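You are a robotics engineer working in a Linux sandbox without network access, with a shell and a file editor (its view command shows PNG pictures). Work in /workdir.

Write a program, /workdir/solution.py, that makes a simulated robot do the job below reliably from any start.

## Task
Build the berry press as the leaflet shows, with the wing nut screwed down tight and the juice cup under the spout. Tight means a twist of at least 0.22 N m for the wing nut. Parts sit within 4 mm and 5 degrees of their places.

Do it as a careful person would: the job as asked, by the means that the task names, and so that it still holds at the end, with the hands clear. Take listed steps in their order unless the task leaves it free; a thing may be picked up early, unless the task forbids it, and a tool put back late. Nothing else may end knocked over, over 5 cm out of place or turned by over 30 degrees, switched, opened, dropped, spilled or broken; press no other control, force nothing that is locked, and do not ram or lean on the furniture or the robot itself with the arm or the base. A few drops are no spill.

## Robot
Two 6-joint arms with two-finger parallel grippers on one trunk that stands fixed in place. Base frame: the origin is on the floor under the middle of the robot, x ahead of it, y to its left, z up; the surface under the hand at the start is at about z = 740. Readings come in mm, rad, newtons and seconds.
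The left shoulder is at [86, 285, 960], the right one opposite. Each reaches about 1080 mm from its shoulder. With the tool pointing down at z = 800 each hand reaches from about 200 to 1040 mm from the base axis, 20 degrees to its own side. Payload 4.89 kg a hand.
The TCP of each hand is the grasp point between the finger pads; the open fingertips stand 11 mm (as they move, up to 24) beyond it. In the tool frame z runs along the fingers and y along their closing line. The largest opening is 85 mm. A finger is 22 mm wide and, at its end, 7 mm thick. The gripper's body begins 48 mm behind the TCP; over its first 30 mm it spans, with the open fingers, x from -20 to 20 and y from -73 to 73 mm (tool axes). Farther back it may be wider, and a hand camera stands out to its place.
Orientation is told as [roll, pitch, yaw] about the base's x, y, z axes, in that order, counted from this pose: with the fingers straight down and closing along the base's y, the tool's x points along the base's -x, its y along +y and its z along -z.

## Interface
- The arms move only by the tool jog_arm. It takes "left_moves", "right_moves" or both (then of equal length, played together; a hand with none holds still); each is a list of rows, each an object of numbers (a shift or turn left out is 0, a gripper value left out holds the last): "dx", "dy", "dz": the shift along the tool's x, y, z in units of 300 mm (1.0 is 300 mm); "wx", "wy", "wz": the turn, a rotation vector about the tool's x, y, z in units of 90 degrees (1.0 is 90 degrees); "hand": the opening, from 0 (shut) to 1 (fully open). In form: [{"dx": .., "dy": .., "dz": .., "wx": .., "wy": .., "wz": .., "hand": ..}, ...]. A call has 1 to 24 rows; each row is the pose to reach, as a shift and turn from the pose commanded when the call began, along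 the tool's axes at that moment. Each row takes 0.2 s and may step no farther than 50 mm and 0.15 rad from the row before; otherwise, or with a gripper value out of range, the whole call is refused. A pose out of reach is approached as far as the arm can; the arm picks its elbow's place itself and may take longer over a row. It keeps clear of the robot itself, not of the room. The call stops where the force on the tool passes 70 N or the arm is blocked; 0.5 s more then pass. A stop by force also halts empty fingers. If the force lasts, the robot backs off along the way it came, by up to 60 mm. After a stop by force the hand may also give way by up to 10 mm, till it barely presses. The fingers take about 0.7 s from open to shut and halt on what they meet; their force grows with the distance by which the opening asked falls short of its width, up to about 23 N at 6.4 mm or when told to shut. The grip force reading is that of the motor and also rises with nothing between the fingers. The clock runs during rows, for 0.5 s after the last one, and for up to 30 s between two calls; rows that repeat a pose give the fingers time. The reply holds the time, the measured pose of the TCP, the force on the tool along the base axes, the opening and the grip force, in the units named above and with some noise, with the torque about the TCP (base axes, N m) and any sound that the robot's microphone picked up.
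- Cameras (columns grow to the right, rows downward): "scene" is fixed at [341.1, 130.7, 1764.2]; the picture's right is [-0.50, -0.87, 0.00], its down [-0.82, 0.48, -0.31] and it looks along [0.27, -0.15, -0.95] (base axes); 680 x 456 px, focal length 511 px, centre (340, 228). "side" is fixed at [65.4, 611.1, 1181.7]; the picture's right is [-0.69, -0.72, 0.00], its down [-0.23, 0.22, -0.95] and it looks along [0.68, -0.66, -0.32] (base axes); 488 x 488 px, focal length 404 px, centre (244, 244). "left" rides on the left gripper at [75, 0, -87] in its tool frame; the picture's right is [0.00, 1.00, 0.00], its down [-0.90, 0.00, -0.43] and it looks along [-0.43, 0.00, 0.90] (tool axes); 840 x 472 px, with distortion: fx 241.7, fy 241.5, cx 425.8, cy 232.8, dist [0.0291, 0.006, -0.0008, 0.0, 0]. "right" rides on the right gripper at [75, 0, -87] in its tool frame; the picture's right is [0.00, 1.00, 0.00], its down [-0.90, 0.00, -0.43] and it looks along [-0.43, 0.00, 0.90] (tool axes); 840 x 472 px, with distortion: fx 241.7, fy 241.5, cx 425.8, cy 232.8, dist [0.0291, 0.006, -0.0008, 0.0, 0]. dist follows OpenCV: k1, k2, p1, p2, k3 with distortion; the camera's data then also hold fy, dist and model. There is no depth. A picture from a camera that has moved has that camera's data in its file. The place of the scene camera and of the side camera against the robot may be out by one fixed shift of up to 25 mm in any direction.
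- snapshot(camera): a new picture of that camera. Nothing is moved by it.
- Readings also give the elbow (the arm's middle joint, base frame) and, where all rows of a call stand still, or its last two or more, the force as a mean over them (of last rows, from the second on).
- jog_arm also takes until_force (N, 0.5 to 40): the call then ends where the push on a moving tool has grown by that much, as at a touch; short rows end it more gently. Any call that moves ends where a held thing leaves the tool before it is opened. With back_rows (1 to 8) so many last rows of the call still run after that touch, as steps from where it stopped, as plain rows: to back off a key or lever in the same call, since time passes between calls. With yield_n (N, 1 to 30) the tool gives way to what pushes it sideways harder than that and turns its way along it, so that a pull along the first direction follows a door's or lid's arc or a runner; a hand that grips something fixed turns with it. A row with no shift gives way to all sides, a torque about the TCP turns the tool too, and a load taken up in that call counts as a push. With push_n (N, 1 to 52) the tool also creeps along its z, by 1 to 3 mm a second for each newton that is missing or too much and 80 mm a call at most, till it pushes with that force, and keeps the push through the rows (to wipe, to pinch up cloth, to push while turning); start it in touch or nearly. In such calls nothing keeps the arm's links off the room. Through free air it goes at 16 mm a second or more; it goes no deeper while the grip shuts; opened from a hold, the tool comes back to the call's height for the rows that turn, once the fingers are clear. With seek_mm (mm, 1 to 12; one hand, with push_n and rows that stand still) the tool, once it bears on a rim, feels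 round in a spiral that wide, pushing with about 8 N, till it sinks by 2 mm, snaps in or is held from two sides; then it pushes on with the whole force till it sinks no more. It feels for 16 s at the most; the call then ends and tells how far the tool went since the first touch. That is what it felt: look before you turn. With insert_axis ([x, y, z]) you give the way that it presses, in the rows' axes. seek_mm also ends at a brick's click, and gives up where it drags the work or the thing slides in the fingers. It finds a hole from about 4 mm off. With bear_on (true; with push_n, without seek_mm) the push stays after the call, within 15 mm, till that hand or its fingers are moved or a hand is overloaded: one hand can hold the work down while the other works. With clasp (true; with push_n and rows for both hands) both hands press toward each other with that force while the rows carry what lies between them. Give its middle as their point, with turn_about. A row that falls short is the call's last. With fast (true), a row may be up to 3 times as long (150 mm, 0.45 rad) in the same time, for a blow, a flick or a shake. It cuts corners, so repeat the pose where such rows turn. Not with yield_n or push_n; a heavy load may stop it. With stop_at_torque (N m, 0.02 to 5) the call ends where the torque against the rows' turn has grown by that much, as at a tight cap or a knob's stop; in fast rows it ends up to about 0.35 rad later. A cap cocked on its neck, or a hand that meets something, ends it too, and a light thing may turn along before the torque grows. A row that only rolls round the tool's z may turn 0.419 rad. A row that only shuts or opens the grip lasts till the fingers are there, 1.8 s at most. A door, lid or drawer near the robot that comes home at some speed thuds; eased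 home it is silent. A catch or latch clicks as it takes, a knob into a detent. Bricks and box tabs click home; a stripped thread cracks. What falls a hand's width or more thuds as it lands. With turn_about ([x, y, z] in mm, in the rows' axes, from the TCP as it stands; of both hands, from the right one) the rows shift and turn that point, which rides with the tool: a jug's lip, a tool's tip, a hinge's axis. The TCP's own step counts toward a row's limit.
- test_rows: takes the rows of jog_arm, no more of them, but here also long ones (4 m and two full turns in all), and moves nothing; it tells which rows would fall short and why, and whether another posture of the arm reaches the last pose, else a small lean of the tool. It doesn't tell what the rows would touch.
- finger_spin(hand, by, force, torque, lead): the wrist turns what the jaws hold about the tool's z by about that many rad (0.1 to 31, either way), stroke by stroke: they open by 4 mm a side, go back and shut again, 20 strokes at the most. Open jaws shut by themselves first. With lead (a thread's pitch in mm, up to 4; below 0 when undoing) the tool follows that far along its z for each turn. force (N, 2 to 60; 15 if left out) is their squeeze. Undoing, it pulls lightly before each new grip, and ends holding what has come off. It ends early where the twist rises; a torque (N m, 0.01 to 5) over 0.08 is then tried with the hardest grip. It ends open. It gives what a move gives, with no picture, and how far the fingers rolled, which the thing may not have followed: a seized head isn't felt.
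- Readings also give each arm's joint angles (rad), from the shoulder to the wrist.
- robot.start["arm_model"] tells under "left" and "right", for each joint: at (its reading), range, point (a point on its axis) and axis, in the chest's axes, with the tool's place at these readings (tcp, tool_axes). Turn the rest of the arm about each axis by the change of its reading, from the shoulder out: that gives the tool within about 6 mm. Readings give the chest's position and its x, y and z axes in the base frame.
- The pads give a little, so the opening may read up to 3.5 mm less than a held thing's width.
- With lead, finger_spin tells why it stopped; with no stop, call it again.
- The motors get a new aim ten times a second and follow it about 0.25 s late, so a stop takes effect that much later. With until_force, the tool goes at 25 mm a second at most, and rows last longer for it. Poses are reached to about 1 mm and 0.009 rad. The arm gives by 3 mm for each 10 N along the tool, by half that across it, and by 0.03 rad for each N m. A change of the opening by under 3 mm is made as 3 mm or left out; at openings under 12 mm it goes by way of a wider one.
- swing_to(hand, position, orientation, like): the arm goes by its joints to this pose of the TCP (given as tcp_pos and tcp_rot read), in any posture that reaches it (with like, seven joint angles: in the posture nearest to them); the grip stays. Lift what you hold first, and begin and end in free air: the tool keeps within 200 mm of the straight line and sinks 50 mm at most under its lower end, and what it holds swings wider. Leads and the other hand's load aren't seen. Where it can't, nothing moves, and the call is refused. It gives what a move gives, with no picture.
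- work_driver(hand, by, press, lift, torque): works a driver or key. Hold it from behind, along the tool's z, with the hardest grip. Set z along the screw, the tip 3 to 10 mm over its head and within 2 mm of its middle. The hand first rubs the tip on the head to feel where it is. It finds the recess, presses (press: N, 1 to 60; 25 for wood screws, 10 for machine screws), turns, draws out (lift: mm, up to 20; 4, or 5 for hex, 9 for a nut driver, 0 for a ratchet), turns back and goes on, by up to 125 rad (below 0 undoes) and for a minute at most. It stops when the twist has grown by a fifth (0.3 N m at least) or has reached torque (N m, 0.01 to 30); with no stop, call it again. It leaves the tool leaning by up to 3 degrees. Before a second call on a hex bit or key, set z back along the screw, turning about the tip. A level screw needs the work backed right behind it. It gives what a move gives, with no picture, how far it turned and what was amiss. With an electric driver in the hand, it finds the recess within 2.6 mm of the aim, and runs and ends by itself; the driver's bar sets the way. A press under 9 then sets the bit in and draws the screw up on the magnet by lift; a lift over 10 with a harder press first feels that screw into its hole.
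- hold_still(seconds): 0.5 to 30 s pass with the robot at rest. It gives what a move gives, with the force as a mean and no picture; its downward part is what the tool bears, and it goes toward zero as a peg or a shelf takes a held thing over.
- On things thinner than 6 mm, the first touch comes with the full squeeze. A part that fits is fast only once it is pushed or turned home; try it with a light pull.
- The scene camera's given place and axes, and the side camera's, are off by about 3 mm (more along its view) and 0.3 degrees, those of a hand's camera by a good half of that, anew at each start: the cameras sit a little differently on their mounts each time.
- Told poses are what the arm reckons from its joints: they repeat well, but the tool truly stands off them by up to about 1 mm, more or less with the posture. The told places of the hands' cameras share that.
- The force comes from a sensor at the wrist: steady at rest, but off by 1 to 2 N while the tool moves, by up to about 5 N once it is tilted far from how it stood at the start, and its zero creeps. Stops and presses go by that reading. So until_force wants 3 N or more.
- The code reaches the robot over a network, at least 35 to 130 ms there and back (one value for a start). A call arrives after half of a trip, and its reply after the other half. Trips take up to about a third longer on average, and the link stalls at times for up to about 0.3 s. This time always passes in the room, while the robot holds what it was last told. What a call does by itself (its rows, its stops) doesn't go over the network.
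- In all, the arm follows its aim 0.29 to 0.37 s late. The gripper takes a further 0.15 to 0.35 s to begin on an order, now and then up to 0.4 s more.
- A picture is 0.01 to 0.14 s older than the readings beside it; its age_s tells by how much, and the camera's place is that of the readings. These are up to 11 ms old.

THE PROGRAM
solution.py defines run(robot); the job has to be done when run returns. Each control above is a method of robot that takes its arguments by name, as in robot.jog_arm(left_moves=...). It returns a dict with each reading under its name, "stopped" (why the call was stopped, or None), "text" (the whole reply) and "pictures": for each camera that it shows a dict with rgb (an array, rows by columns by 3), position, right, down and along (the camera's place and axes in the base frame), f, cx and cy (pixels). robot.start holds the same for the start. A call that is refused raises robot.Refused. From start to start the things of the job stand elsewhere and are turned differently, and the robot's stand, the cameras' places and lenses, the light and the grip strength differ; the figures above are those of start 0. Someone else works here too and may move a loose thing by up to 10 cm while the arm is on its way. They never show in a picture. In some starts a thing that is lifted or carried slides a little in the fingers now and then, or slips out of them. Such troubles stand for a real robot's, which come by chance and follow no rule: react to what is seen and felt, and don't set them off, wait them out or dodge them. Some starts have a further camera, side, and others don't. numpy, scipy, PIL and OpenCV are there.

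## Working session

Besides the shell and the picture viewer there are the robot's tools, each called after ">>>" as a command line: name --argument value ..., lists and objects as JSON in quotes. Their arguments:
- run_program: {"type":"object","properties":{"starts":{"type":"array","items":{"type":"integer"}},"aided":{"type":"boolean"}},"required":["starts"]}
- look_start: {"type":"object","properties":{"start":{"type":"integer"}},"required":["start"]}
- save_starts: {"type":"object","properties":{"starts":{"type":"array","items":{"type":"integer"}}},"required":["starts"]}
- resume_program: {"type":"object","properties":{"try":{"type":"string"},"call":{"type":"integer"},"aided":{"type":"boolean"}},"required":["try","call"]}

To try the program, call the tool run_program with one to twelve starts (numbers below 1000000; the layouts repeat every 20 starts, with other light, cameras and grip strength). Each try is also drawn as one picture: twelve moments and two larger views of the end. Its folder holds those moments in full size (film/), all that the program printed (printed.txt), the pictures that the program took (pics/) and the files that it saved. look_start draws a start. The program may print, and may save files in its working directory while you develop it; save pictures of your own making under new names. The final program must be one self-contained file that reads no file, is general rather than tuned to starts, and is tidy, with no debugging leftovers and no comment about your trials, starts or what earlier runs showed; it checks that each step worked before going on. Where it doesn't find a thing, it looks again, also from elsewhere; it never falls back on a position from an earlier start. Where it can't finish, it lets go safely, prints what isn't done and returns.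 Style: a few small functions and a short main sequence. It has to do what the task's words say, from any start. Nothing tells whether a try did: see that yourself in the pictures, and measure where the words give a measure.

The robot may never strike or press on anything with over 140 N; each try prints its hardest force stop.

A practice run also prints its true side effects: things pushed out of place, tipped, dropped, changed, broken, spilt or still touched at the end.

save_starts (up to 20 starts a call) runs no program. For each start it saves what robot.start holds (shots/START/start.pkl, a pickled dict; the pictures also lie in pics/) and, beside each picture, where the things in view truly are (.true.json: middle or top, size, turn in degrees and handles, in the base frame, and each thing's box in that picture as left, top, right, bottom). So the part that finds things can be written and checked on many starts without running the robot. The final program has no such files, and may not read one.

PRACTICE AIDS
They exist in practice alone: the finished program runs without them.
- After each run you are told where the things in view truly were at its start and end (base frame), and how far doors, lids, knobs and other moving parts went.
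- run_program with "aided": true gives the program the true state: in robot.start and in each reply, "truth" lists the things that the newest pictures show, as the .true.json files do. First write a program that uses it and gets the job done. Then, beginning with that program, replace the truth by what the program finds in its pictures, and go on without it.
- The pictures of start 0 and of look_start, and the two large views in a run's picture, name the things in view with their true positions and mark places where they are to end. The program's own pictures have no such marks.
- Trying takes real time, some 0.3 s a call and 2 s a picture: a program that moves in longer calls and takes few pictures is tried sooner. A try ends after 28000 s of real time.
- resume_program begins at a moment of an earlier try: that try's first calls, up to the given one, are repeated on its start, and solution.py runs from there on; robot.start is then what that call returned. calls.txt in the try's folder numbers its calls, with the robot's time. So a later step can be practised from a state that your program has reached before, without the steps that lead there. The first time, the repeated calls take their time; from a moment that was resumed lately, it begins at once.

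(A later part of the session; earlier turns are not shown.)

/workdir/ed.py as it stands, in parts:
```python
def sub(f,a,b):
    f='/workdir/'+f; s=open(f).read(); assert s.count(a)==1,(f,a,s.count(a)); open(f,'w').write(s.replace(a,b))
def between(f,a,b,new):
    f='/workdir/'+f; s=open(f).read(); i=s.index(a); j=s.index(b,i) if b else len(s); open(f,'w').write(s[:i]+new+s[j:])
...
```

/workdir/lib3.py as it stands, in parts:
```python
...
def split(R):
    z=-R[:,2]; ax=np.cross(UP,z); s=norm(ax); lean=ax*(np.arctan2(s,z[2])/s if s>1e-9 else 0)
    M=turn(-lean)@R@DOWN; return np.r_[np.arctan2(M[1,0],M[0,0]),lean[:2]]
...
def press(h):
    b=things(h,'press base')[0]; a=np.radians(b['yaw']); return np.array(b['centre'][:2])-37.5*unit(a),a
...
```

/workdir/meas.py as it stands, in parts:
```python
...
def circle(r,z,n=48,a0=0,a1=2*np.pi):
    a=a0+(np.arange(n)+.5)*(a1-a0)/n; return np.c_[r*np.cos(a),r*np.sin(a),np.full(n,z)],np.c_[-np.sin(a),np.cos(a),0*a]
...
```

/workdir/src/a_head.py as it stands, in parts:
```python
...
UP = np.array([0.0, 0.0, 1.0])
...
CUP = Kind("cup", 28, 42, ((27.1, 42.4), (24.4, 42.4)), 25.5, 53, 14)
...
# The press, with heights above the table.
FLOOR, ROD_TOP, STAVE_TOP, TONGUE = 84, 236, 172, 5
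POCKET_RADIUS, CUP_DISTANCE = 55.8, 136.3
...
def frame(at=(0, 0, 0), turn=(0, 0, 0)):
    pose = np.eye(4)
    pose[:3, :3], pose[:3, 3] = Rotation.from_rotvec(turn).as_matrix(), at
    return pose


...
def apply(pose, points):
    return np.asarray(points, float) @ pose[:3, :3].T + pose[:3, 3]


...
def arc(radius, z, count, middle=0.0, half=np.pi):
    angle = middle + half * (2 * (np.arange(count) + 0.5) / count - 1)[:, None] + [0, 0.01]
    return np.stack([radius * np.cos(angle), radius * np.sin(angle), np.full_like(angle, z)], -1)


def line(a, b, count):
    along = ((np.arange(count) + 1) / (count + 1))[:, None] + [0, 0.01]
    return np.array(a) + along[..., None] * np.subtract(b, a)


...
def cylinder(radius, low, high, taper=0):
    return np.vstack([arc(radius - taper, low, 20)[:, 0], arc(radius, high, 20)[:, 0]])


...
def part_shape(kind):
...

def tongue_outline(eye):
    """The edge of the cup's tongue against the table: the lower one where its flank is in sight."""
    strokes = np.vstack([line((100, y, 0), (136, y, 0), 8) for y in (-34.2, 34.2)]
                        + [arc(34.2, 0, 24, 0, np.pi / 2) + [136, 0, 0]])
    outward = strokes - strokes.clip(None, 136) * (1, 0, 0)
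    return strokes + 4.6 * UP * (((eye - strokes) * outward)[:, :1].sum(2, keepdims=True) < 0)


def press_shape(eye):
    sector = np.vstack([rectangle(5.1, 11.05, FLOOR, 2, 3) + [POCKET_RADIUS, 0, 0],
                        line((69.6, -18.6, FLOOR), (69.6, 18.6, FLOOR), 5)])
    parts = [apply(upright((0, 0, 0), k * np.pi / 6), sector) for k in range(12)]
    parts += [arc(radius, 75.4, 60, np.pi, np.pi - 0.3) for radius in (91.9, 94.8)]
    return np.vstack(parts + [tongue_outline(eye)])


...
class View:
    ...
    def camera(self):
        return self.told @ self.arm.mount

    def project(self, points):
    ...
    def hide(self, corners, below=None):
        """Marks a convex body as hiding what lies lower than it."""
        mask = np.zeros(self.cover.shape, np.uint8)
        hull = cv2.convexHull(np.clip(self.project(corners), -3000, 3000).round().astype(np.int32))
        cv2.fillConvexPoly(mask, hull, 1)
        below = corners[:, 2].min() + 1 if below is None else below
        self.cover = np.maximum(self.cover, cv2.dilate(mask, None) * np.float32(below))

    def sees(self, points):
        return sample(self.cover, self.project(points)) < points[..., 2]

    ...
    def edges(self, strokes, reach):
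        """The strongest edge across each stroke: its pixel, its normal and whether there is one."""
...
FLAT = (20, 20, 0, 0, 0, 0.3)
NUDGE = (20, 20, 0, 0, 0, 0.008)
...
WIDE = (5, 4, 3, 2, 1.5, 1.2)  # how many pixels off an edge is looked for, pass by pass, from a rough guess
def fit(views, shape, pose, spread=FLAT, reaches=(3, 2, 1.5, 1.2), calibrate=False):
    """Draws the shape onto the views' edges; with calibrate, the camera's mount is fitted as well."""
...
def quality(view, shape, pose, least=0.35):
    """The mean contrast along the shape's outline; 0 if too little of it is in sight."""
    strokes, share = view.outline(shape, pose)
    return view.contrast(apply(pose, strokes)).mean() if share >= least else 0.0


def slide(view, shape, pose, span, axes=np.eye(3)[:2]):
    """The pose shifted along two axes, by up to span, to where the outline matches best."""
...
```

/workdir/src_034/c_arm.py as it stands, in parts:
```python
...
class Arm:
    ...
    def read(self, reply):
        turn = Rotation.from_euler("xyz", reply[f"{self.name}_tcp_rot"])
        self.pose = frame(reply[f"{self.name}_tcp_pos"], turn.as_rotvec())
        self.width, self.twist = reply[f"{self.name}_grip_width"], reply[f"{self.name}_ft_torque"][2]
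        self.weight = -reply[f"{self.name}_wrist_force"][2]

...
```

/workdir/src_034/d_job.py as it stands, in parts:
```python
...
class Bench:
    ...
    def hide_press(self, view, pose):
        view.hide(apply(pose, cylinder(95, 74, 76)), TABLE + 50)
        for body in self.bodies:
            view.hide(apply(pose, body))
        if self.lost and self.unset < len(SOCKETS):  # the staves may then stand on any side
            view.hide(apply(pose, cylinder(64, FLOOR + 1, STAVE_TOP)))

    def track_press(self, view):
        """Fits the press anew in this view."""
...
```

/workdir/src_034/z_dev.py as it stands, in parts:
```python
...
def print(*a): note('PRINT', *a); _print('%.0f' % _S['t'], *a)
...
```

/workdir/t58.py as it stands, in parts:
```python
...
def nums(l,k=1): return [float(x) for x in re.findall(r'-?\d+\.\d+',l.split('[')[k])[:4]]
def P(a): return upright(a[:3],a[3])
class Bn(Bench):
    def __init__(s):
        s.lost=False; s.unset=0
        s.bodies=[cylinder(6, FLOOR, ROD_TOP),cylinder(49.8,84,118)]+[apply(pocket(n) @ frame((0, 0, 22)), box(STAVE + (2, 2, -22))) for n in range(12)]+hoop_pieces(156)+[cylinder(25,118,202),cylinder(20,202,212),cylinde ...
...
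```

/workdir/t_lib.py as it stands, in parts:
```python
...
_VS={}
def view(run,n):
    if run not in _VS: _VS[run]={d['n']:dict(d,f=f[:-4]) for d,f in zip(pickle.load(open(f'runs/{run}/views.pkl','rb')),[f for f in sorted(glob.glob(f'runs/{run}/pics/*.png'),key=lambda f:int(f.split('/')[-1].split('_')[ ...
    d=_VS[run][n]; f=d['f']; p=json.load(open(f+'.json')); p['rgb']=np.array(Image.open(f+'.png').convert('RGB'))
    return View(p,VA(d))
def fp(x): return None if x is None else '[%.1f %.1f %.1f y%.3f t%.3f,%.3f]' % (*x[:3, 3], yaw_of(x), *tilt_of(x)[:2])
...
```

View /workdir/v/o.png

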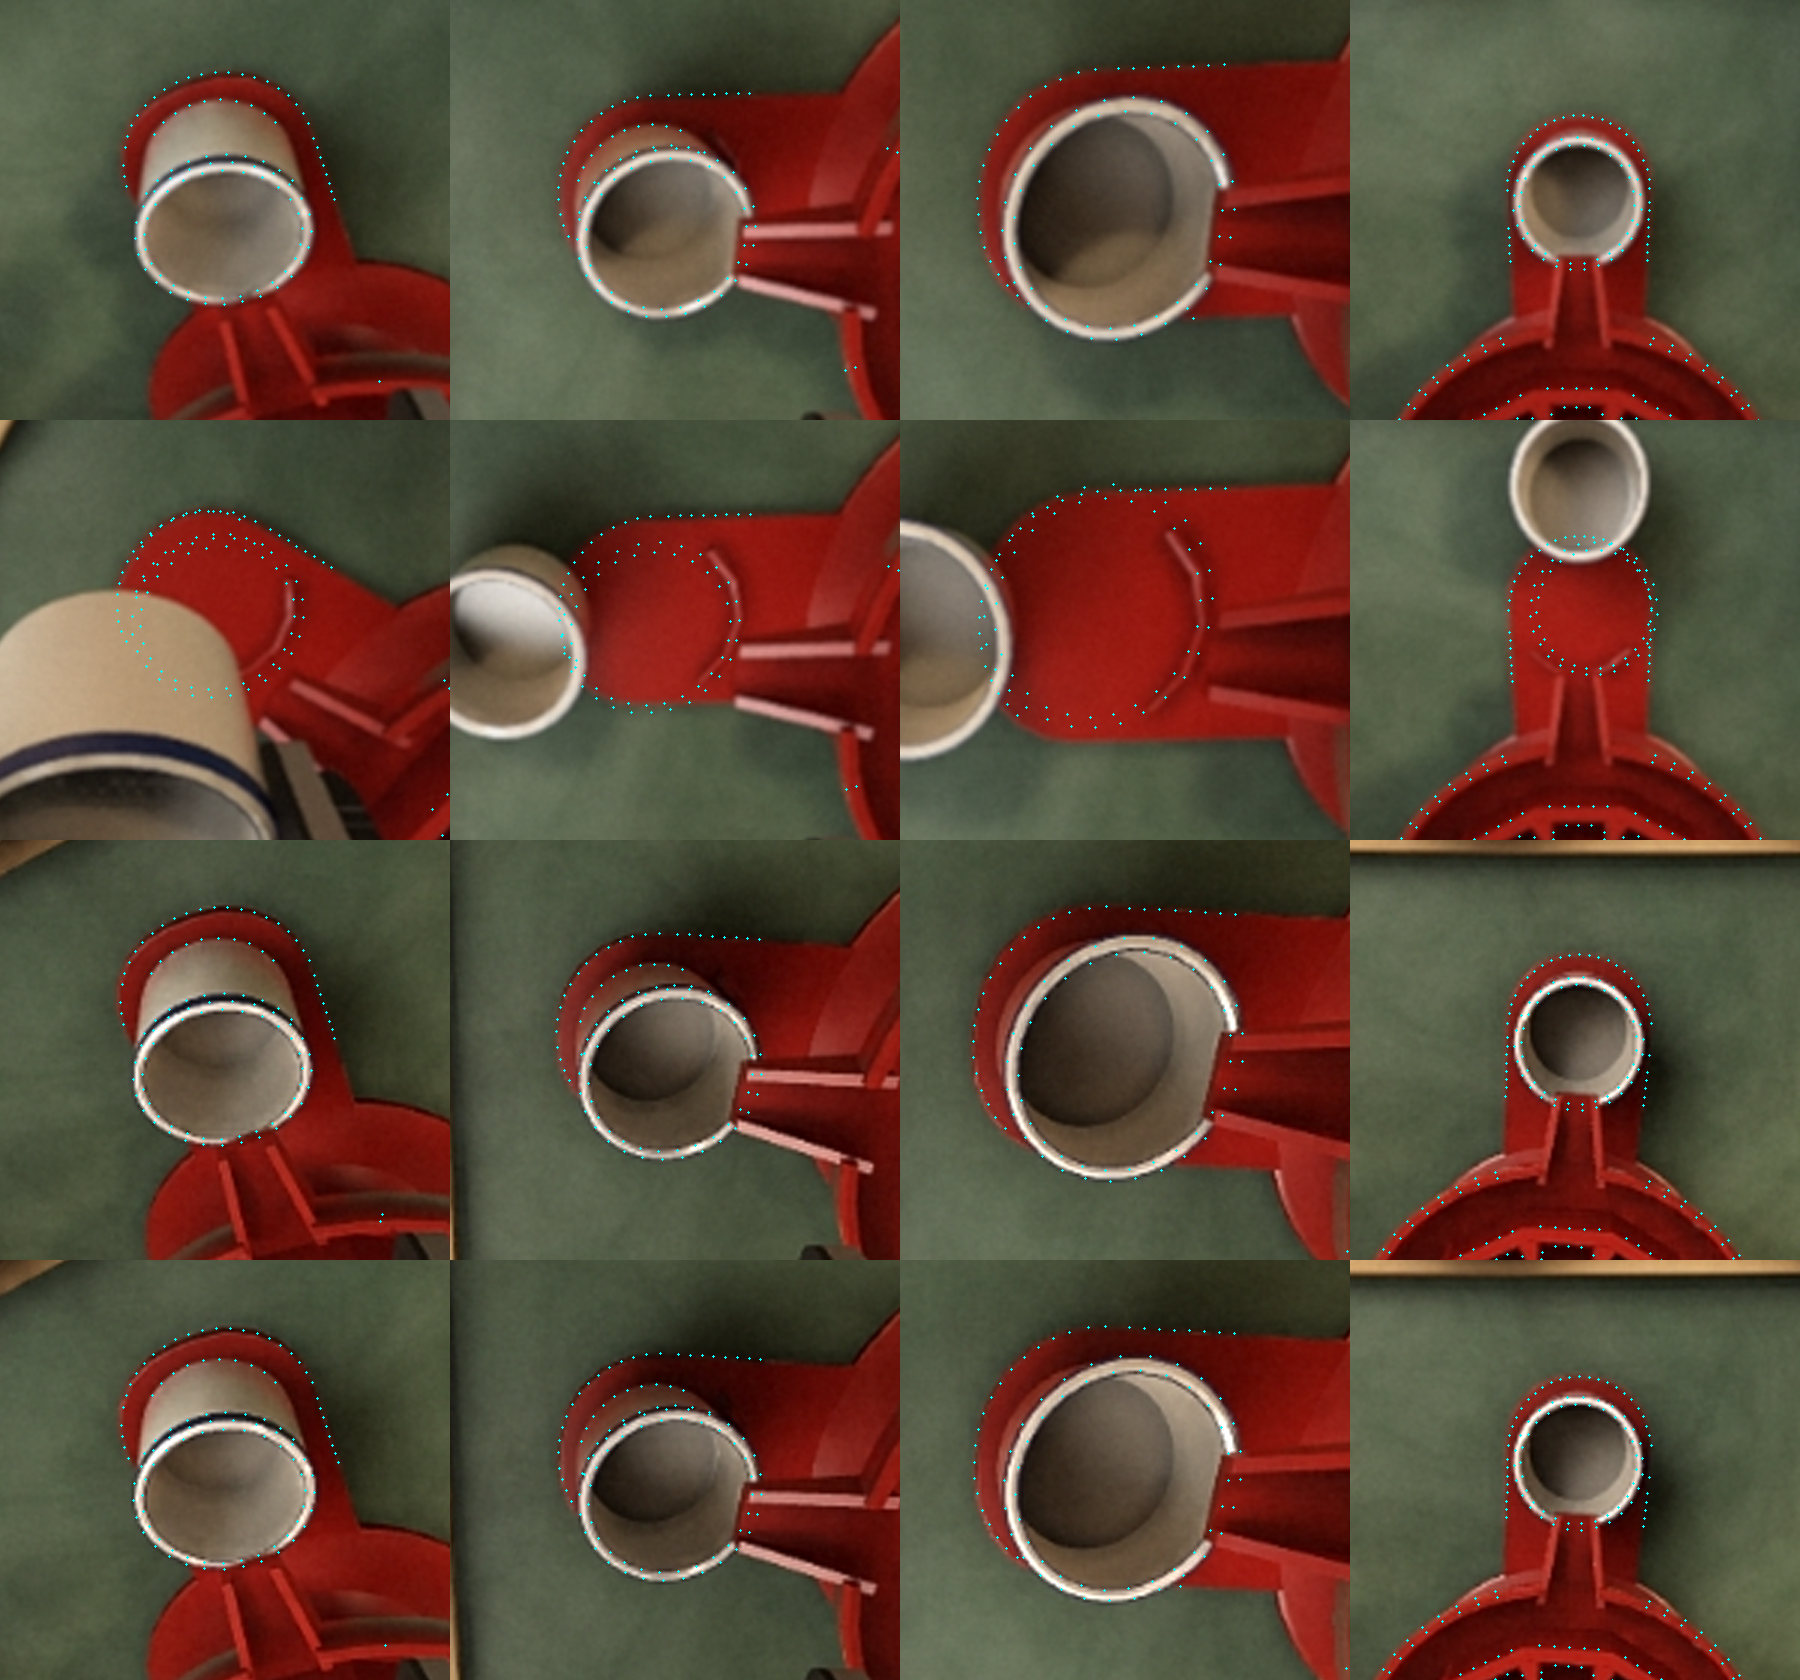

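```bash
cd /workdir; cat > t62.py <<'E'
exec(open('t58.py').read().split("res={}")[0])
res={}
for d in sorted(glob.glob(f'runs/035_start*')):
    N=open(d+'/notes.txt').read().split('\n')
    A_=[(i,l) for i,l in enumerate(N) if 'AROUND' in l]
    for k,part in enumerate((A_[:6],A_[6:])):
        if (d[-3:],k) in (('137',1),('160',0)): continue
        prev=P(nums(part[0][1])); pl=[l for l in N[:part[0][0]] if 'fit' in l and 'press_' in l]; n0=int(pl[-1].split()[0]); nl=int(pl[-2].split()[0])
        vs=[view(d[5:],n) for n in [n0]+[int(l.split()[0]) for _,l in part]]
        b=Bn(); b.bodies=b.bodies[:1]; b.press=prev
        for v in vs:
            b.hide_press(v,prev); v.hide(apply(prev@frame((CUP_DISTANCE,0,0)),cylinder(CUP.radius+1,TONGUE-1,TONGUE+CUP.height)))
        shape=part_shape(CUP); s=''
        pr=fit(vs,press_shape,prev,FLAT,WIDE); goal=pr@frame((136,0,TONGUE))
        cup=fit(vs,shape,slide(vs[0],shape,goal,8),(20,20,3,0,0,0),WIDE)
        def rel(p): return apply(inv(pr)@p,(136,0,0))[:2]-(136,0)
        s=' used(load) %5.1f %5.1f'%tuple(rel(P(nums(pl[-2]))))
        for name,n in (('load',nl),('final',n0),('side',int(part[0][1].split()[0]))):
            v=view(d[5:],n); b=Bn(); b.press=pr
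            if name=='load': v.hide(apply(v.tool@v.arm.load,cylinder(29,0,42)))
            b.track_press(v); s+=' | %s press %5.1f %5.1f'%(name,*rel(b.press)); res.setdefault(name,[]).append(rel(b.press))
            if name!='load':
                g=b.press@frame((136,0,TONGUE)); c=fit([v],shape,slide(v,shape,g,8)); e=(inv(g)@c)[:2,3]; s+=' cup %5.1f %5.1f'%tuple(e); res.setdefault(name+' cup err',[]).append(e-(inv(goal)@cup)[:2,3])
        print(d[-3:],k,'multi',(inv(goal)@cup)[:3,3].round(1),s)
for k,e in res.items(): print(k,np.mean(e,0).round(2),np.std(e,0).round(2),norm(e,axis=1).max().round(1))
E
python3 t62.py
```

```text
124 0 multi [2.4 0.1 1.6]  used(load)   0.6  -0.1 | load press  -1.6  -0.1 | final press  -1.5  -0.1 cup   2.5   0.5 | side press  -1.0   0.7 cup   3.5   0.4
124 1 multi [ 1.3 -0.2  1.9]  used(load)  -1.3  -0.2 | load press  -1.4  -0.1 | final press  -1.9   0.5 cup   2.1  -0.5 | side press  -1.4   0.8 cup   2.6  -0.2
137 0 multi [2.4 0.  1.3]  used(load)   0.9  -0.6 | load press   0.1  -0.3 | final press  -0.4   0.1 cup   2.0  -0.1 | side press  -1.5   0.6 cup   3.8   0.2
142 0 multi [ 2.8 -1.6  2. ]  used(load)   0.3  -0.1 | load press  -1.5  -0.2 | final press  -1.3   1.0 cup   2.5  -1.9 | side press  -0.5   0.5 cup   3.3  -1.3
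142 1 multi [ 1.1 -0.5  1.8]  used(load)  -0.8   0.3 | load press  -0.8   0.3 | final press  -0.9   0.7 cup   0.8  -0.5 | side press  -0.7   0.2 cup   1.9  -0.0
146 0 multi [1.5 0.5 0.8]  used(load)   0.8  -0.0 | load press   0.2   0.1 | final press  -0.3   0.5 cup   1.2   0.1 | side press  -1.1   0.1 cup   2.6   0.4
146 1 multi [1.8 0.6 1.5]  used(load)  -0.2   0.1 | load press  -0.4   0.1 | final press  -0.5   0.1 cup   1.5   0.2 | side press  -1.7   0.3 cup   3.3   1.0
158 0 multi [ 1.8 -0.6  1.3]  used(load)   1.0  -0.6 | load press  -0.6  -0.3 | final press  -2.3   0.9 cup   3.2  -1.6 | side press  -1.4   0.6 cup   3.0  -0.5
158 1 multi [ 0.8 -0.4  1.5]  used(load)  -0.4  -0.3 | load press  -0.7  -0.2 | final press  -1.3  -0.0 cup   1.1  -0.7 | side press  -1.6   0.5 cup   2.3  -0.2
160 1 multi [ 1.5 -0.1  1.6]  used(load)   0.1  -0.1 | load press  -0.4   0.1 | final press  -1.0   0.4 cup   1.3  -0.4 | side press  -1.3   0.5 cup   2.7  -0.1
load [-0.7  -0.06] [0.61 0.2 ] 1.6
final [-1.14  0.41] [0.63 0.37] 2.5
final cup err [ 0.08 -0.27] [0.56 0.32] 1.7
side [-1.22  0.47] [0.36 0.21] 1.7
side cup err [1.15 0.19] [0.3  0.18] 1.6
```

```bash
cd /workdir; cat > t63.py <<'E'
exec(open('t58.py').read().split("res={}")[0])
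rows=[]
for d,k in (('runs/035_start137',1),('runs/035_start160',0)):
    N=open(d+'/notes.txt').read().split('\n')
    part=[(i,l) for i,l in enumerate(N) if 'AROUND' in l][6*k:6*k+6]
    prev=P(nums(part[0][1])); vs=[view(d[5:],int(l.split()[0])) for _,l in part]
    b=Bn(); b.bodies=b.bodies[:1]; b.press=prev
    for v in vs: b.hide_press(v,prev)
    pr=fit(vs,press_shape,prev,FLAT,WIDE); row=[]
    for v in (vs[0],vs[1],vs[5]):
        p=fit([v],press_shape,pr,NUDGE); S=7; x,y=np.meshgrid(95+np.arange(85*S)/S,-42+np.arange(84*S)/S)
        im=cv2.remap(v.lens['rgb'][...,::-1],v.project(apply(p,np.dstack([x,y,np.full_like(x,float(sys.argv[1]))]))).astype(np.float32),None,cv2.INTER_CUBIC)
        im=np.clip((im/255.)**.6*300,0,255).astype(np.uint8)
        c=(int((136-95)*S),42*S)
        for r in (25.5,34.2):
            for a in np.arange(0,6.28,.1): cv2.circle(im,(int(c[0]+r*S*np.cos(a)),int(c[1]+r*S*np.sin(a))),1,(255,255,0),-1)
        for t in range(100,180,5): cv2.line(im,((t-95)*S,42*S-4),((t-95)*S,42*S+4),(0,255,255))
        cv2.putText(im,str(apply(inv(p),v.camera[:3,3]).round()),(5,15),0,.5,(255,255,255)); row.append(im)
    rows.append(np.hstack(row))
cv2.imwrite('v/o.png',np.vstack(rows))
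E
python3 t63.py 5
```

```text
(no output)
```

View /workdir/v/o.png

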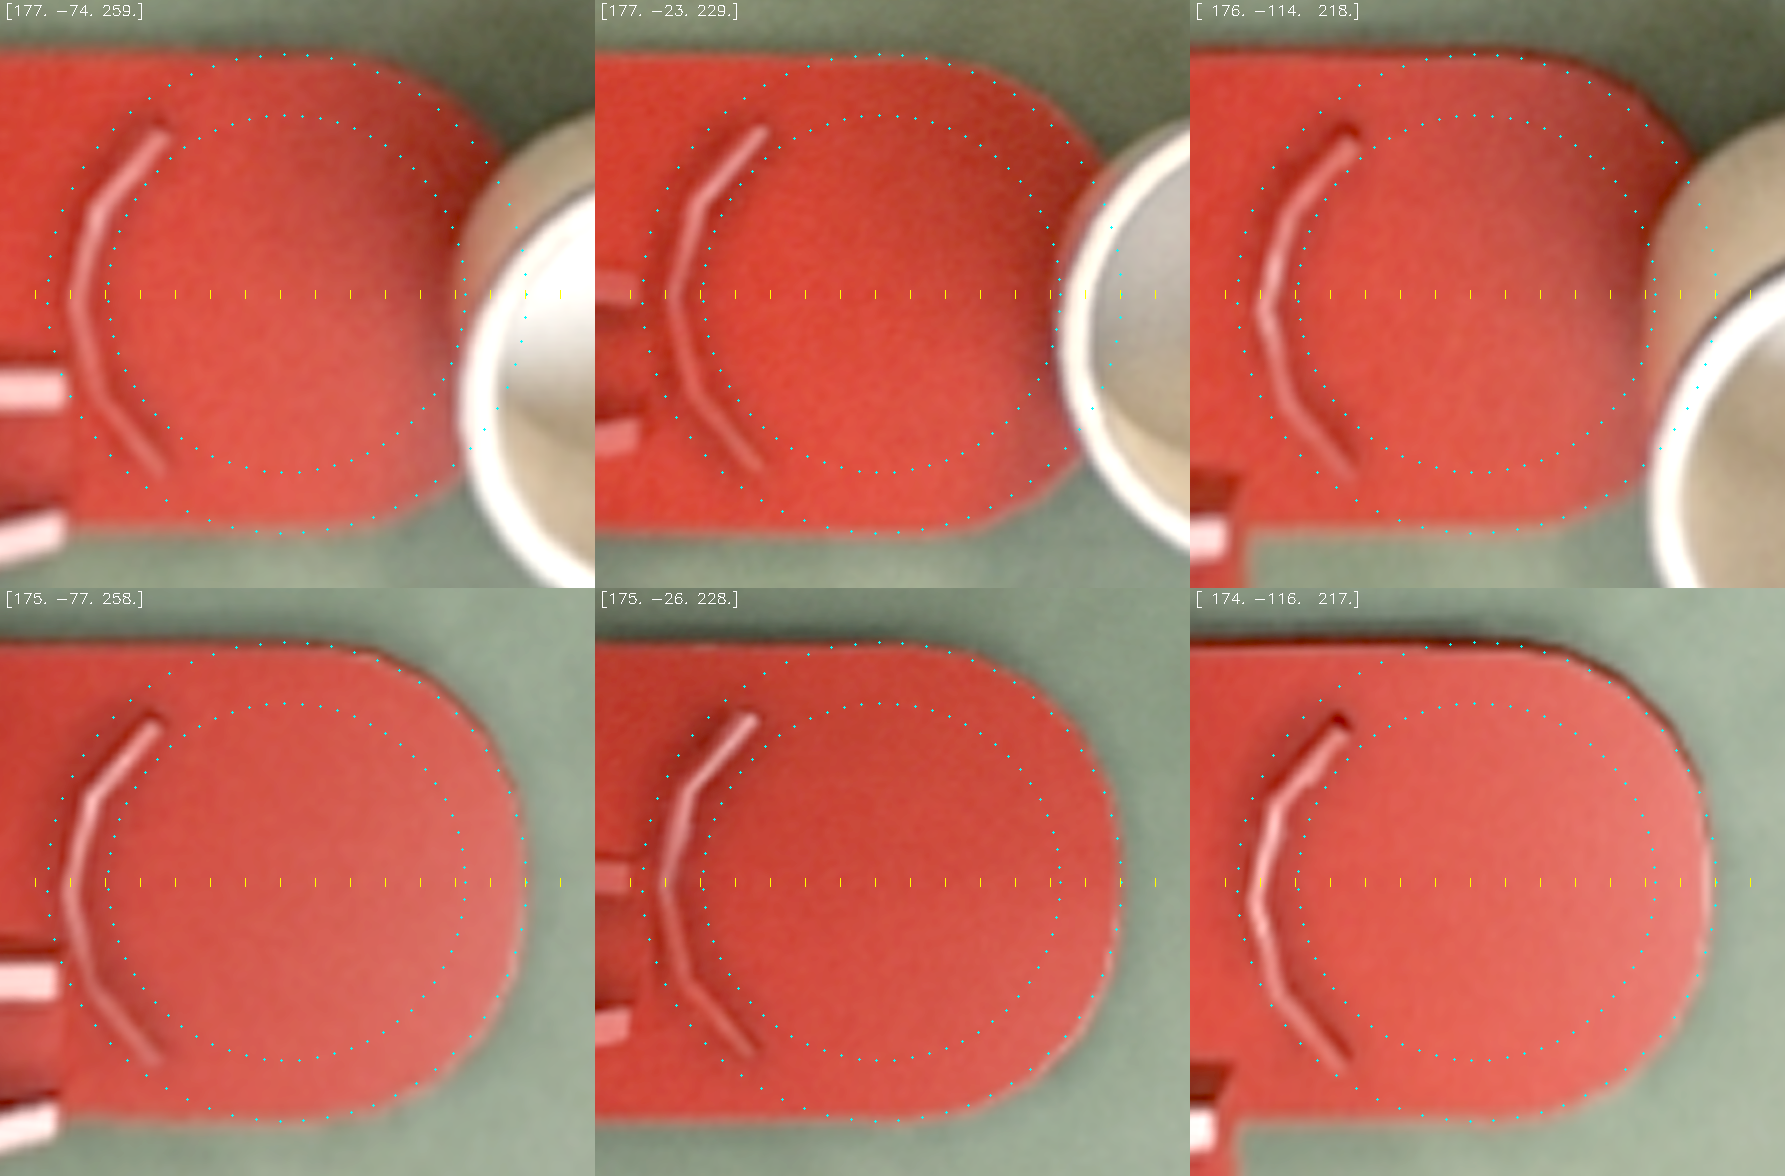

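```bash
cd /workdir; cat > t64.py <<'E'
exec(open('t58.py').read().split("res={}")[0])
def body(eye): return press_shape(eye)[:-40]
def tongue(eye,q):
    c,R,zt,zb=q
    s=np.vstack([line((100,y,0),(c,y,0),8) for y in(-R,R)]+[arc(R,0,24,0,np.pi/2)+[c,0,0]])
    top=tongue_outline(eye)[:,:1,2:]>1
    return s+UP*np.where(top,zt,zb)
J=[];M=[]
q0=np.array([136,34.2,4.6,0.])
for d in sorted(glob.glob(f'runs/035_start*')):
    N=open(d+'/notes.txt').read().split('\n')
    A_=[(i,l) for i,l in enumerate(N) if 'AROUND' in l]
    nm=int([l for l in N if 'mounts' in l][0].split()[0])
    prev=P(nums(A_[0][1])); ns=[int(l.split()[0]) for _,l in A_]
    view(d[5:],ns[0]); cal=[n for n,x in _VS[d[5:]].items() if n<=nm and x['arm']=='right']
    vs=[view(d[5:],n) for n in cal+ns]; arm=vs[len(cal)].arm
    b=Bn(); b.bodies=b.bodies[:1]; b.press=prev
    for k,v in enumerate(vs):
        v.arm=arm; b.hide_press(v,prev)
        if k>=len(cal): v.hide(apply(prev@frame((137.5,0,0)),cylinder(CUP.radius+1,TONGUE+1,TONGUE+CUP.height)))
    pr=fit(vs,press_shape,prev,FLAT,WIDE,True); j=[];m=[]
    for v in vs:
        p=fit([v],body,pr,(2,2,0,0,0,0.001)); eye=apply(inv(p),v.camera[:3,3]); s=apply(p,tongue(eye,q0)); ok=v.sees(s[:,0])
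        if not ok.any(): continue
        px,nr,real=v.edges(s[ok],2)
        def e(q): return ((v.project(apply(p,tongue(eye,q)[ok][:,0]))-px)*nr).sum(1)[real]
        j.append(np.array([e(q0+np.eye(4)[k])-e(q0) for k in range(4)]).T); m.append(e(q0))
    j=np.vstack(j);m=np.concatenate(m); J.append(j);M.append(m)
    print(d[-3:],(q0-np.linalg.lstsq(j,m,rcond=None)[0]).round(1),(q0[:3]-np.linalg.lstsq(j[:,:3],m,rcond=None)[0]).round(1),len(m),fp(arm.mount))
    for k in range(2):
        vv=vs[len(cal)+6*k:len(cal)+6*k+6]; g=pr@frame((137.5,0,6)); c=fit(vv,part_shape(CUP),g,(20,20,3,0,0,0),WIDE)
        print('    cup',(inv(pr)@c)[:3,3].round(1),'%.2f'%quality(vv[0],part_shape(CUP),c))
j=np.vstack(J);m=np.concatenate(M); print((q0-np.linalg.lstsq(j,m,rcond=None)[0]).round(2),(q0[:3]-np.linalg.lstsq(j[:,:3],m,rcond=None)[0]).round(2))
E
python3 t64.py; python3 - <<'E'
import glob,re,numpy as np
z=[]
for d in sorted(glob.glob('/workdir/runs/03[034]_start*')):
    N=open(d+'/notes.txt').read().split('\n')
    if 'is built' not in N[-2]: continue
    ld=[l for l in N if ' load [' in l and 'take' not in l][-1]; rel=[l for l in N if 'release' in l][-1]
    f=lambda l:[float(x) for x in re.findall(r'-?\d+\.\d+',l.split('[')[1])]
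    a=f(ld); r=f(rel); t=np.hypot(r[4],r[5]); z.append(r[2]+a[2]*np.cos(t)+a[0]*np.sin(t)-740)
print(np.round(z,1),np.mean(z),np.std(z))
E
grep -l 'cup met' runs/*/notes.txt
```

```text
124 [136.4  34.1   6.2   2. ] [136.4  33.9   7. ] 470 [-0.9 1.7 -1.0 y-0.003 t0.003,-0.002]
    cup [1.38e+02 1.00e-01 6.20e+00] 0.79
    cup [137.1  -0.2   6.3] 0.79
137 [136.5  33.9   5.3   1.9] [136.5  33.8   6. ] 446 [-0.2 0.6 -4.9 y-0.002 t0.002,0.001]
    cup [138.2   0.2   6. ] 0.80
    cup [137.6   0.5   3. ] 0.15
142 [136.3  34.1   6.6   2.2] [136.3  33.9   7.4] 438 [1.7 0.6 2.0 y0.000 t0.002,0.001]
    cup [138.5  -1.4   6.9] 0.81
    cup [137.   -0.4   6.9] 0.78
146 [136.5  34.    4.7   1.8] [136.5  33.9   5.5] 473 [0.2 2.3 0.7 y0.004 t0.001,-0.000]
    cup [137.2   0.3   6.3] 0.81
    cup [137.8   0.6   6.2] 0.80
158 [136.4  33.7   6.1   0.4] [136.4  33.6   6.3] 466 [-0.1 -0.0 3.6 y-0.006 t0.002,-0.003]
    cup [137.8  -0.5   6.4] 0.80
    cup [137.   -0.3   6.1] 0.80
160 [136.4  33.9   5.9   1.3] [136.4  33.8   6.4] 472 [1.8 1.3 -4.4 y0.000 t-0.002,0.001]
    cup [138.5  -0.6   5.2] 0.03
    cup [ 1.372e+02 -1.000e-01  6.100e+00] 0.80
[136.4   33.95   5.79   1.56] [136.4   33.8    6.42]
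[6.  6.2 6.8 7.  6.6 6.  5.8 5.9 6.6 6.5 6.7 6.5 6.4 6.3 6.1 6.9 6.3 5.5
 6.6 5.8 6.6 6.4 6.4 6.  5.8 6.3 5.9 6.1 5.6 6.6 5.7 4.9 5.9] 6.210425060363584 0.4516582862966381
runs/027_start19/notes.txt
runs/027_start4/notes.txt
runs/030_start140/notes.txt
runs/033_start147/notes.txt
runs/035_start137/notes.txt
```

```bash
cd /workdir; python3 - <<'E'
from ed import *
sub(A,"FLOOR, ROD_TOP, STAVE_TOP, TONGUE = 84, 236, 172, 5","FLOOR, ROD_TOP, STAVE_TOP, TONGUE = 84, 236, 172, 6")
between(A,'def tongue_outline(eye):','def press_shape(eye):','''def tongue_shape(eye):
    """The edge of the cup's tongue against the table: the lower one where its flank is in sight."""
    strokes = np.vstack([line((100, y, 1), (CUP_DISTANCE, y, 1), 8) for y in (-34, 34)]
                        + [arc(34, 1, 24, 0, np.pi / 2) + [CUP_DISTANCE, 0, 0]])
    outward = strokes - strokes.clip(None, CUP_DISTANCE) * (1, 0, 0)
    flank = ((eye - strokes) * outward)[:, :1, :2].sum(2, keepdims=True) > 0
    return strokes + (TONGUE - 1) * UP * ~flank


''')
sub(A,"parts + [tongue_outline(eye)]","parts + [tongue_shape(eye)]")
E
grep -n -A14 'def tongue_shape' src/a_head.py
cat > t65.py <<'E'
exec(open('t58.py').read().split("res={}")[0])
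res={}; shape=part_shape(CUP); G=frame((CUP_DISTANCE,0,TONGUE))
def est(run,n,prev,load):
    v=view(run,n); b=Bn(); b.press=prev
    if load: v.hide(apply(v.tool@v.arm.load,cylinder(29,0,42)))
    else: v.hide(apply(prev@G,cylinder(CUP.radius+1,-1.5,CUP.height)))
    b.track_press(v); t=fit([v],tongue_shape,b.press,(3,3,0,0,0,0))
    return v,b.press,t
for d in sorted(glob.glob(f'runs/035_start*')):
    N=open(d+'/notes.txt').read().split('\n')
    A_=[(i,l) for i,l in enumerate(N) if 'AROUND' in l]
    for k,part in enumerate((A_[:6],A_[6:])):
        if (d[-3:],k) in (('137',1),('160',0)): continue
        prev=P(nums(part[0][1])); pl=[l for l in N[:part[0][0]] if 'fit' in l and 'press_' in l]; n0=int(pl[-1].split()[0]); nl=int(pl[-2].split()[0])
        vs=[view(d[5:],n) for n in [n0]+[int(l.split()[0]) for _,l in part]]
        b=Bn(); b.bodies=b.bodies[:1]; b.press=prev
        for v in vs:
            b.hide_press(v,prev); v.hide(apply(prev@G,cylinder(CUP.radius+1,-1.5,CUP.height)))
        pr=fit(vs,press_shape,prev,FLAT,WIDE); goal=pr@G
        cup=fit(vs,shape,slide(vs[0],shape,goal,8),(20,20,3,0,0,0),WIDE); true=(inv(goal)@cup)[:2,3]
        rel=lambda p:(inv(goal)@p@G)[:2,3]
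        res.setdefault('placed-used',[]).append(true-rel(P(nums(pl[-2]))))
        _,p,t=est(d[5:],nl,pr,True); res.setdefault('load press',[]).append(rel(p)); res.setdefault('load tongue',[]).append(rel(t))
        v,p,t=est(d[5:],n0,pr,False); c=fit([v],shape,slide(v,shape,p@G,8))
        res.setdefault('final press: cup err',[]).append((inv(p@G)@c)[:2,3]-true); res.setdefault('final tongue: cup err',[]).append((inv(t@G)@c)[:2,3]-true)
        print(d[-3:],(inv(goal)@cup)[:3,3].round(1))
for run in ('029','030','033','034'):
  for d in sorted(glob.glob(f'runs/{run}_start*')):
    N=open(d+'/notes.txt').read().split('\n')
    if 'is built' not in N[-2]: continue
    pl=[l for l in N if ' fit ' in l and 'press_' in l]
    _,p1,t1=est(d[5:],int(pl[-2].split()[0]),P(nums(pl[-3])),True)
    v,p2,t2=est(d[5:],int(pl[-1].split()[0]),p1,False); c=fit([v],shape,slide(v,shape,p2@G,8)); u=P(nums(pl[-2]))
    r=lambda a,b:(inv(b@G)@a)[:2,3]
    for k,e in (('FULL cup-press',r(c,p2)),('FULL cup-tongue',r(c,t2)),('FULL load-final press',r(p1@G,p2)),('FULL load-final tongue',r(t1@G,t2)),('FULL predicted w press',r(c,t2)+r(p1@G,u)),('FULL predicted w tongue',r(c,t2)+r(t1@G,u))): res.setdefault(k,[]).append(e)
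for k,e in res.items(): print(k,np.mean(e,0).round(2),np.std(e,0).round(2),norm(e,axis=1).max().round(1))
print(np.sort(norm(res['FULL cup-tongue'],axis=1)).round(1))
E
python3 t65.py
```

```text
171:def tongue_shape(eye):
172-    """The edge of the cup's tongue against the table: the lower one where its flank is in sight."""
173-    strokes = np.vstack([line((100, y, 1), (CUP_DISTANCE, y, 1), 8) for y in (-34, 34)]
174-                        + [arc(34, 1, 24, 0, np.pi / 2) + [CUP_DISTANCE, 0, 0]])
175-    outward = strokes - strokes.clip(None, CUP_DISTANCE) * (1, 0, 0)
176-    flank = ((eye - strokes) * outward)[:, :1, :2].sum(2, keepdims=True) > 0
177-    return strokes + (TONGUE - 1) * UP * ~flank
178-
179-
180-def press_shape(eye):
181-    sector = np.vstack([rectangle(5.1, 11.05, FLOOR, 2, 3) + [POCKET_RADIUS, 0, 0],
182-                        line((69.6, -18.6, FLOOR), (69.6, 18.6, FLOOR), 5)])
183-    parts = [apply(upright((0, 0, 0), k * np.pi / 6), sector) for k in range(12)]
184-    parts += [arc(radius, 75.4, 60, np.pi, np.pi - 0.3) for radius in (91.9, 94.8)]
185-    return np.vstack(parts + [tongue_shape(eye)])
124 [2.  0.2 0.7]
124 [ 1.  -0.2  0.9]
137 [2.1 0.1 0.3]
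142 [ 2.6 -1.4  1. ]
142 [ 0.7 -0.4  0.8]
146 [ 1.2  0.6 -0.2]
146 [1.5 0.7 0.5]
158 [ 1.5 -0.7  0.4]
158 [ 0.5 -0.4  0.5]
160 [ 1.1 -0.   0.6]
placed-used [ 1.34 -0.07] [0.64 0.61] 2.7
load press [-0.44 -0.21] [0.72 0.23] 1.7
load tongue [-0.25 -0.24] [0.47 0.24] 0.9
final press: cup err [ 0.5  -0.36] [0.65 0.35] 2.3
final tongue: cup err [ 0.02 -0.25] [0.31 0.25] 0.8
FULL cup-press [ 2.78 -0.62] [1.54 0.86] 10.0
FULL cup-tongue [ 2.09 -0.61] [1.58 0.84] 10.2
FULL load-final press [ 0.49 -0.61] [1.25 0.43] 5.3
FULL load-final tongue [ 0.19 -0.53] [0.92 0.51] 5.3
FULL predicted w press [ 0.75 -0.69] [1.45 0.76] 6.7
FULL predicted w tongue [ 1.14 -0.62] [1.12 0.81] 6.5
[ 0.2  0.7  0.8  0.8  1.   1.5  1.6  1.7  1.8  1.9  2.   2.   2.   2.1
  2.1  2.2  2.2  2.2  2.3  2.3  2.3  2.3  2.3  2.4  2.4  2.4  2.4  2.5
  2.5  2.6  2.6  2.7  2.7  2.7  2.7  2.8  2.9  3.   3.   3.2  3.2  3.4
  3.6  4.1 10.2]
```

```bash
cd /workdir; for r in 027_start19 027_start4 030_start140 033_start147; do echo == $r; grep -B7 -A1 'cup met' runs/$r/notes.txt | cut -c1-170 | head -20; done; cat >> t65.py <<'E'
ds=[d for run in ('029','030','033','034') for d in sorted(glob.glob(f'runs/{run}_start*')) if 'is built' in open(d+'/notes.txt').read().split('\n')[-2]]
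for d,e in zip(ds,res['FULL cup-tongue']):
    if norm(e)>3.1: print(d,e.round(1))
E
python3 t65.py | tail -7
```

```text
== 027_start19
 611 1187.3   again (v609 v611) [882.5 -86.4 752.0 y-0.012 t0.000,0.000] 0.54 
 614 1191.3   again (v614) [886.3 -85.0 752.0 y-0.000 t0.000,0.000] 0.51 
 615 1193.4   take [878.9 -87.1 788.0 y0.242 t0.071,-0.274] w 53.3 load [-6.6 -0.2 -35.6 y-0.265 t-0.003,0.283]
 619 1200.1   fit v619 shape 0.55 OK [806.3 17.8 872.4 y0.868 t-0.013,-0.012]
 619 1200.1   fit v619 press_ 0.82 OK [814.7 195.3 740.0 y-1.618 t0.000,0.000]
 619 1200.1   load [-7.0 0.0 -32.9 y-0.266 t-0.022,0.295] [805.7 18.0 872.4 y0.868 t-0.013,-0.012] 
 623 1207.7   ! right [807.4, 55.2, 781.0] F [-1.9, -0.8, 0.5] w 53.3 stopped in row 4 (right hand): the force on the tool changed by as muc
 624 1209.2   PRINT Trouble: the cup met something on its way in
 628 1221.1   ! right [879.4, -87.0, 787.8] F [-1.3, 0.6, 1.1] w 53.3 stopped in row 11 (right hand): the force on the tool changed by as mu
== 027_start4
 566 1083.5   again (v564 v566) [681.6 -27.0 740.0 y-0.000 t0.000,0.000] 0.96 
 569 1087.7   again (v569) [682.3 -26.7 740.0 y-0.000 t0.000,0.000] 0.88 
 570 1090.1   take [678.8 -28.2 776.1 y0.524 t0.141,-0.248] w 52.7 load [-7.3 -0.3 -35.5 y-0.542 t0.002,0.285]
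 576 1099.5   fit v576 shape 0.96 OK [770.8 -84.4 871.3 y0.662 t-0.002,0.008]
 576 1099.5   fit v576 press_ 0.70 OK [768.4 91.8 740.0 y-1.561 t0.000,0.000]
 576 1099.5   load [-7.6 0.0 -34.5 y-0.542 t0.005,0.289] [769.8 -84.0 871.3 y0.662 t-0.002,0.008] 
 578 1103.2   ! right [769.2, -69.2, 805.9] F [0.5, -0.8, 2.2] w 52.7 stopped in row 4 (right hand): the force on the tool changed by as muc
 580 1105.9   PRINT Trouble: the cup met something on its way in
 589 1123.7   ! right [678.9, -28.1, 772.7] F [0.0, -1.3, 1.4] w 52.0 stopped in row 2 (right hand): the force on the tool changed by as muc
--
 611 1159.0   again (v608 v611) [677.3 -30.1 740.0 y0.000 t0.000,0.000] 0.97 
 614 1163.2   again (v614) [678.0 -29.5 740.0 y-0.000 t0.000,0.000] 0.89 
 615 1165.6   take [674.8 -31.3 777.3 y0.522 t0.140,-0.244] w 52.0 load [-7.7 -0.2 -36.6 y-0.539 t0.000,0.281]
 621 1175.2   fit v621 shape 0.94 OK [771.0 -84.1 870.5 y0.663 t-0.004,0.008]
 621 1175.2   fit v621 press_ 0.64 OK [768.4 92.4 740.0 y-1.560 t0.000,0.000]
 621 1175.2   load [-7.6 0.0 -36.0 y-0.540 t0.006,0.284] [770.1 -83.8 870.5 y0.663 t-0.004,0.008] 
 623 1179.2   ! right [768.8, -68.3, 801.8] F [0.6, -0.8, 1.8] w 52.0 stopped in row 6 (right hand): the force on the tool changed by as muc
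 625 1181.9   PRINT Trouble: the cup met something on its way in
 631 1196.0   ! right [675.0, -31.2, 774.0] F [0.8, -1.1, 0.7] w 52.0 stopped in row 2 (right hand): the force on the tool changed by as muc
== 030_start140
 494  897.1   again (v491 v494) [810.4 -390.7 740.0 y-0.002 t0.000,0.000] 0.74 
 497  901.2   again (v497) [813.5 -390.8 740.0 y0.000 t0.000,0.000] 0.89 
 498  903.5   take [806.7 -390.5 776.6 y-0.005 t-0.000,-0.281] w 52.4 load [-6.6 -0.2 -36.2 y0.003 t-0.001,0.281]
 502  911.5   fit v502 shape 0.93 OK [713.6 -51.1 871.7 y1.080 t-0.003,0.001]
 502  911.5   fit v502 press_ 0.58 OK [729.7 123.8 740.0 y-1.650 t0.000,0.000]
 502  911.5   load [-6.0 0.0 -34.8 y0.003 t-0.000,0.283] [713.3 -50.9 871.7 y1.080 t-0.003,0.001] 
 507  920.1   ! right [717.1, -16.9, 784.0] F [1.5, 0.4, -0.9] w 52.4 stopped in row 4 (right hand): the force on the tool changed by as muc
 508  921.7   PRINT Trouble: the cup met something on its way in
 512  935.5   ! right [807.0, -389.8, 776.7] F [1.1, -0.1, -0.3] w 52.4 stopped in row 11 (right hand): the force on the tool changed by as mu
== 033_start147
 594 1102.4   again (v591 v594) [764.3 -77.7 740.0 y0.001 t0.000,0.000] 0.49 
 597 1106.7   again (v597) [768.8 -78.1 740.0 y0.001 t0.000,0.000] 0.56 
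 598 1109.1   take [761.6 -78.8 776.4 y0.523 t0.149,-0.241] w 53.0 load [-7.4 -0.7 -35.7 y-0.542 t-0.009,0.283]
 602 1115.4   fit v602 shape 0.35 NO [760.2 -66.8 871.6 y0.574 t-0.117,0.075]
 602 1115.4   fit v602 press_ 0.77 OK [773.5 110.0 740.0 y-1.641 t0.000,0.000]
 602 1115.4   load [-7.4 0.0 -35.7 y-0.542 t-0.009,0.283] [761.0 -63.3 870.9 y0.575 t0.002,0.004] 
 609 1125.9   ! right [762.5, -38.3, 785.2] F [0.2, -1.6, 1.4] w 53.0 stopped in row 3 (right hand): the force on the tool changed by as muc
 610 1127.5   PRINT Trouble: the cup met something on its way in
 615 1140.5   ! right [761.9, -78.9, 776.7] F [-0.1, 0.1, 2.0] w 53.0 stopped in row 11 (right hand): the force on the tool changed by as mu
  3.6  4.1 10.2]
runs/029_start124 [ 3.4 -0.1]
runs/030_start140 [9.8 2.6]
runs/030_start142 [ 3.5 -0.9]
runs/030_start146 [ 4.1 -0.4]
runs/034_start165 [ 3.1 -0.8]
runs/034_start168 [ 3. -1.]
```

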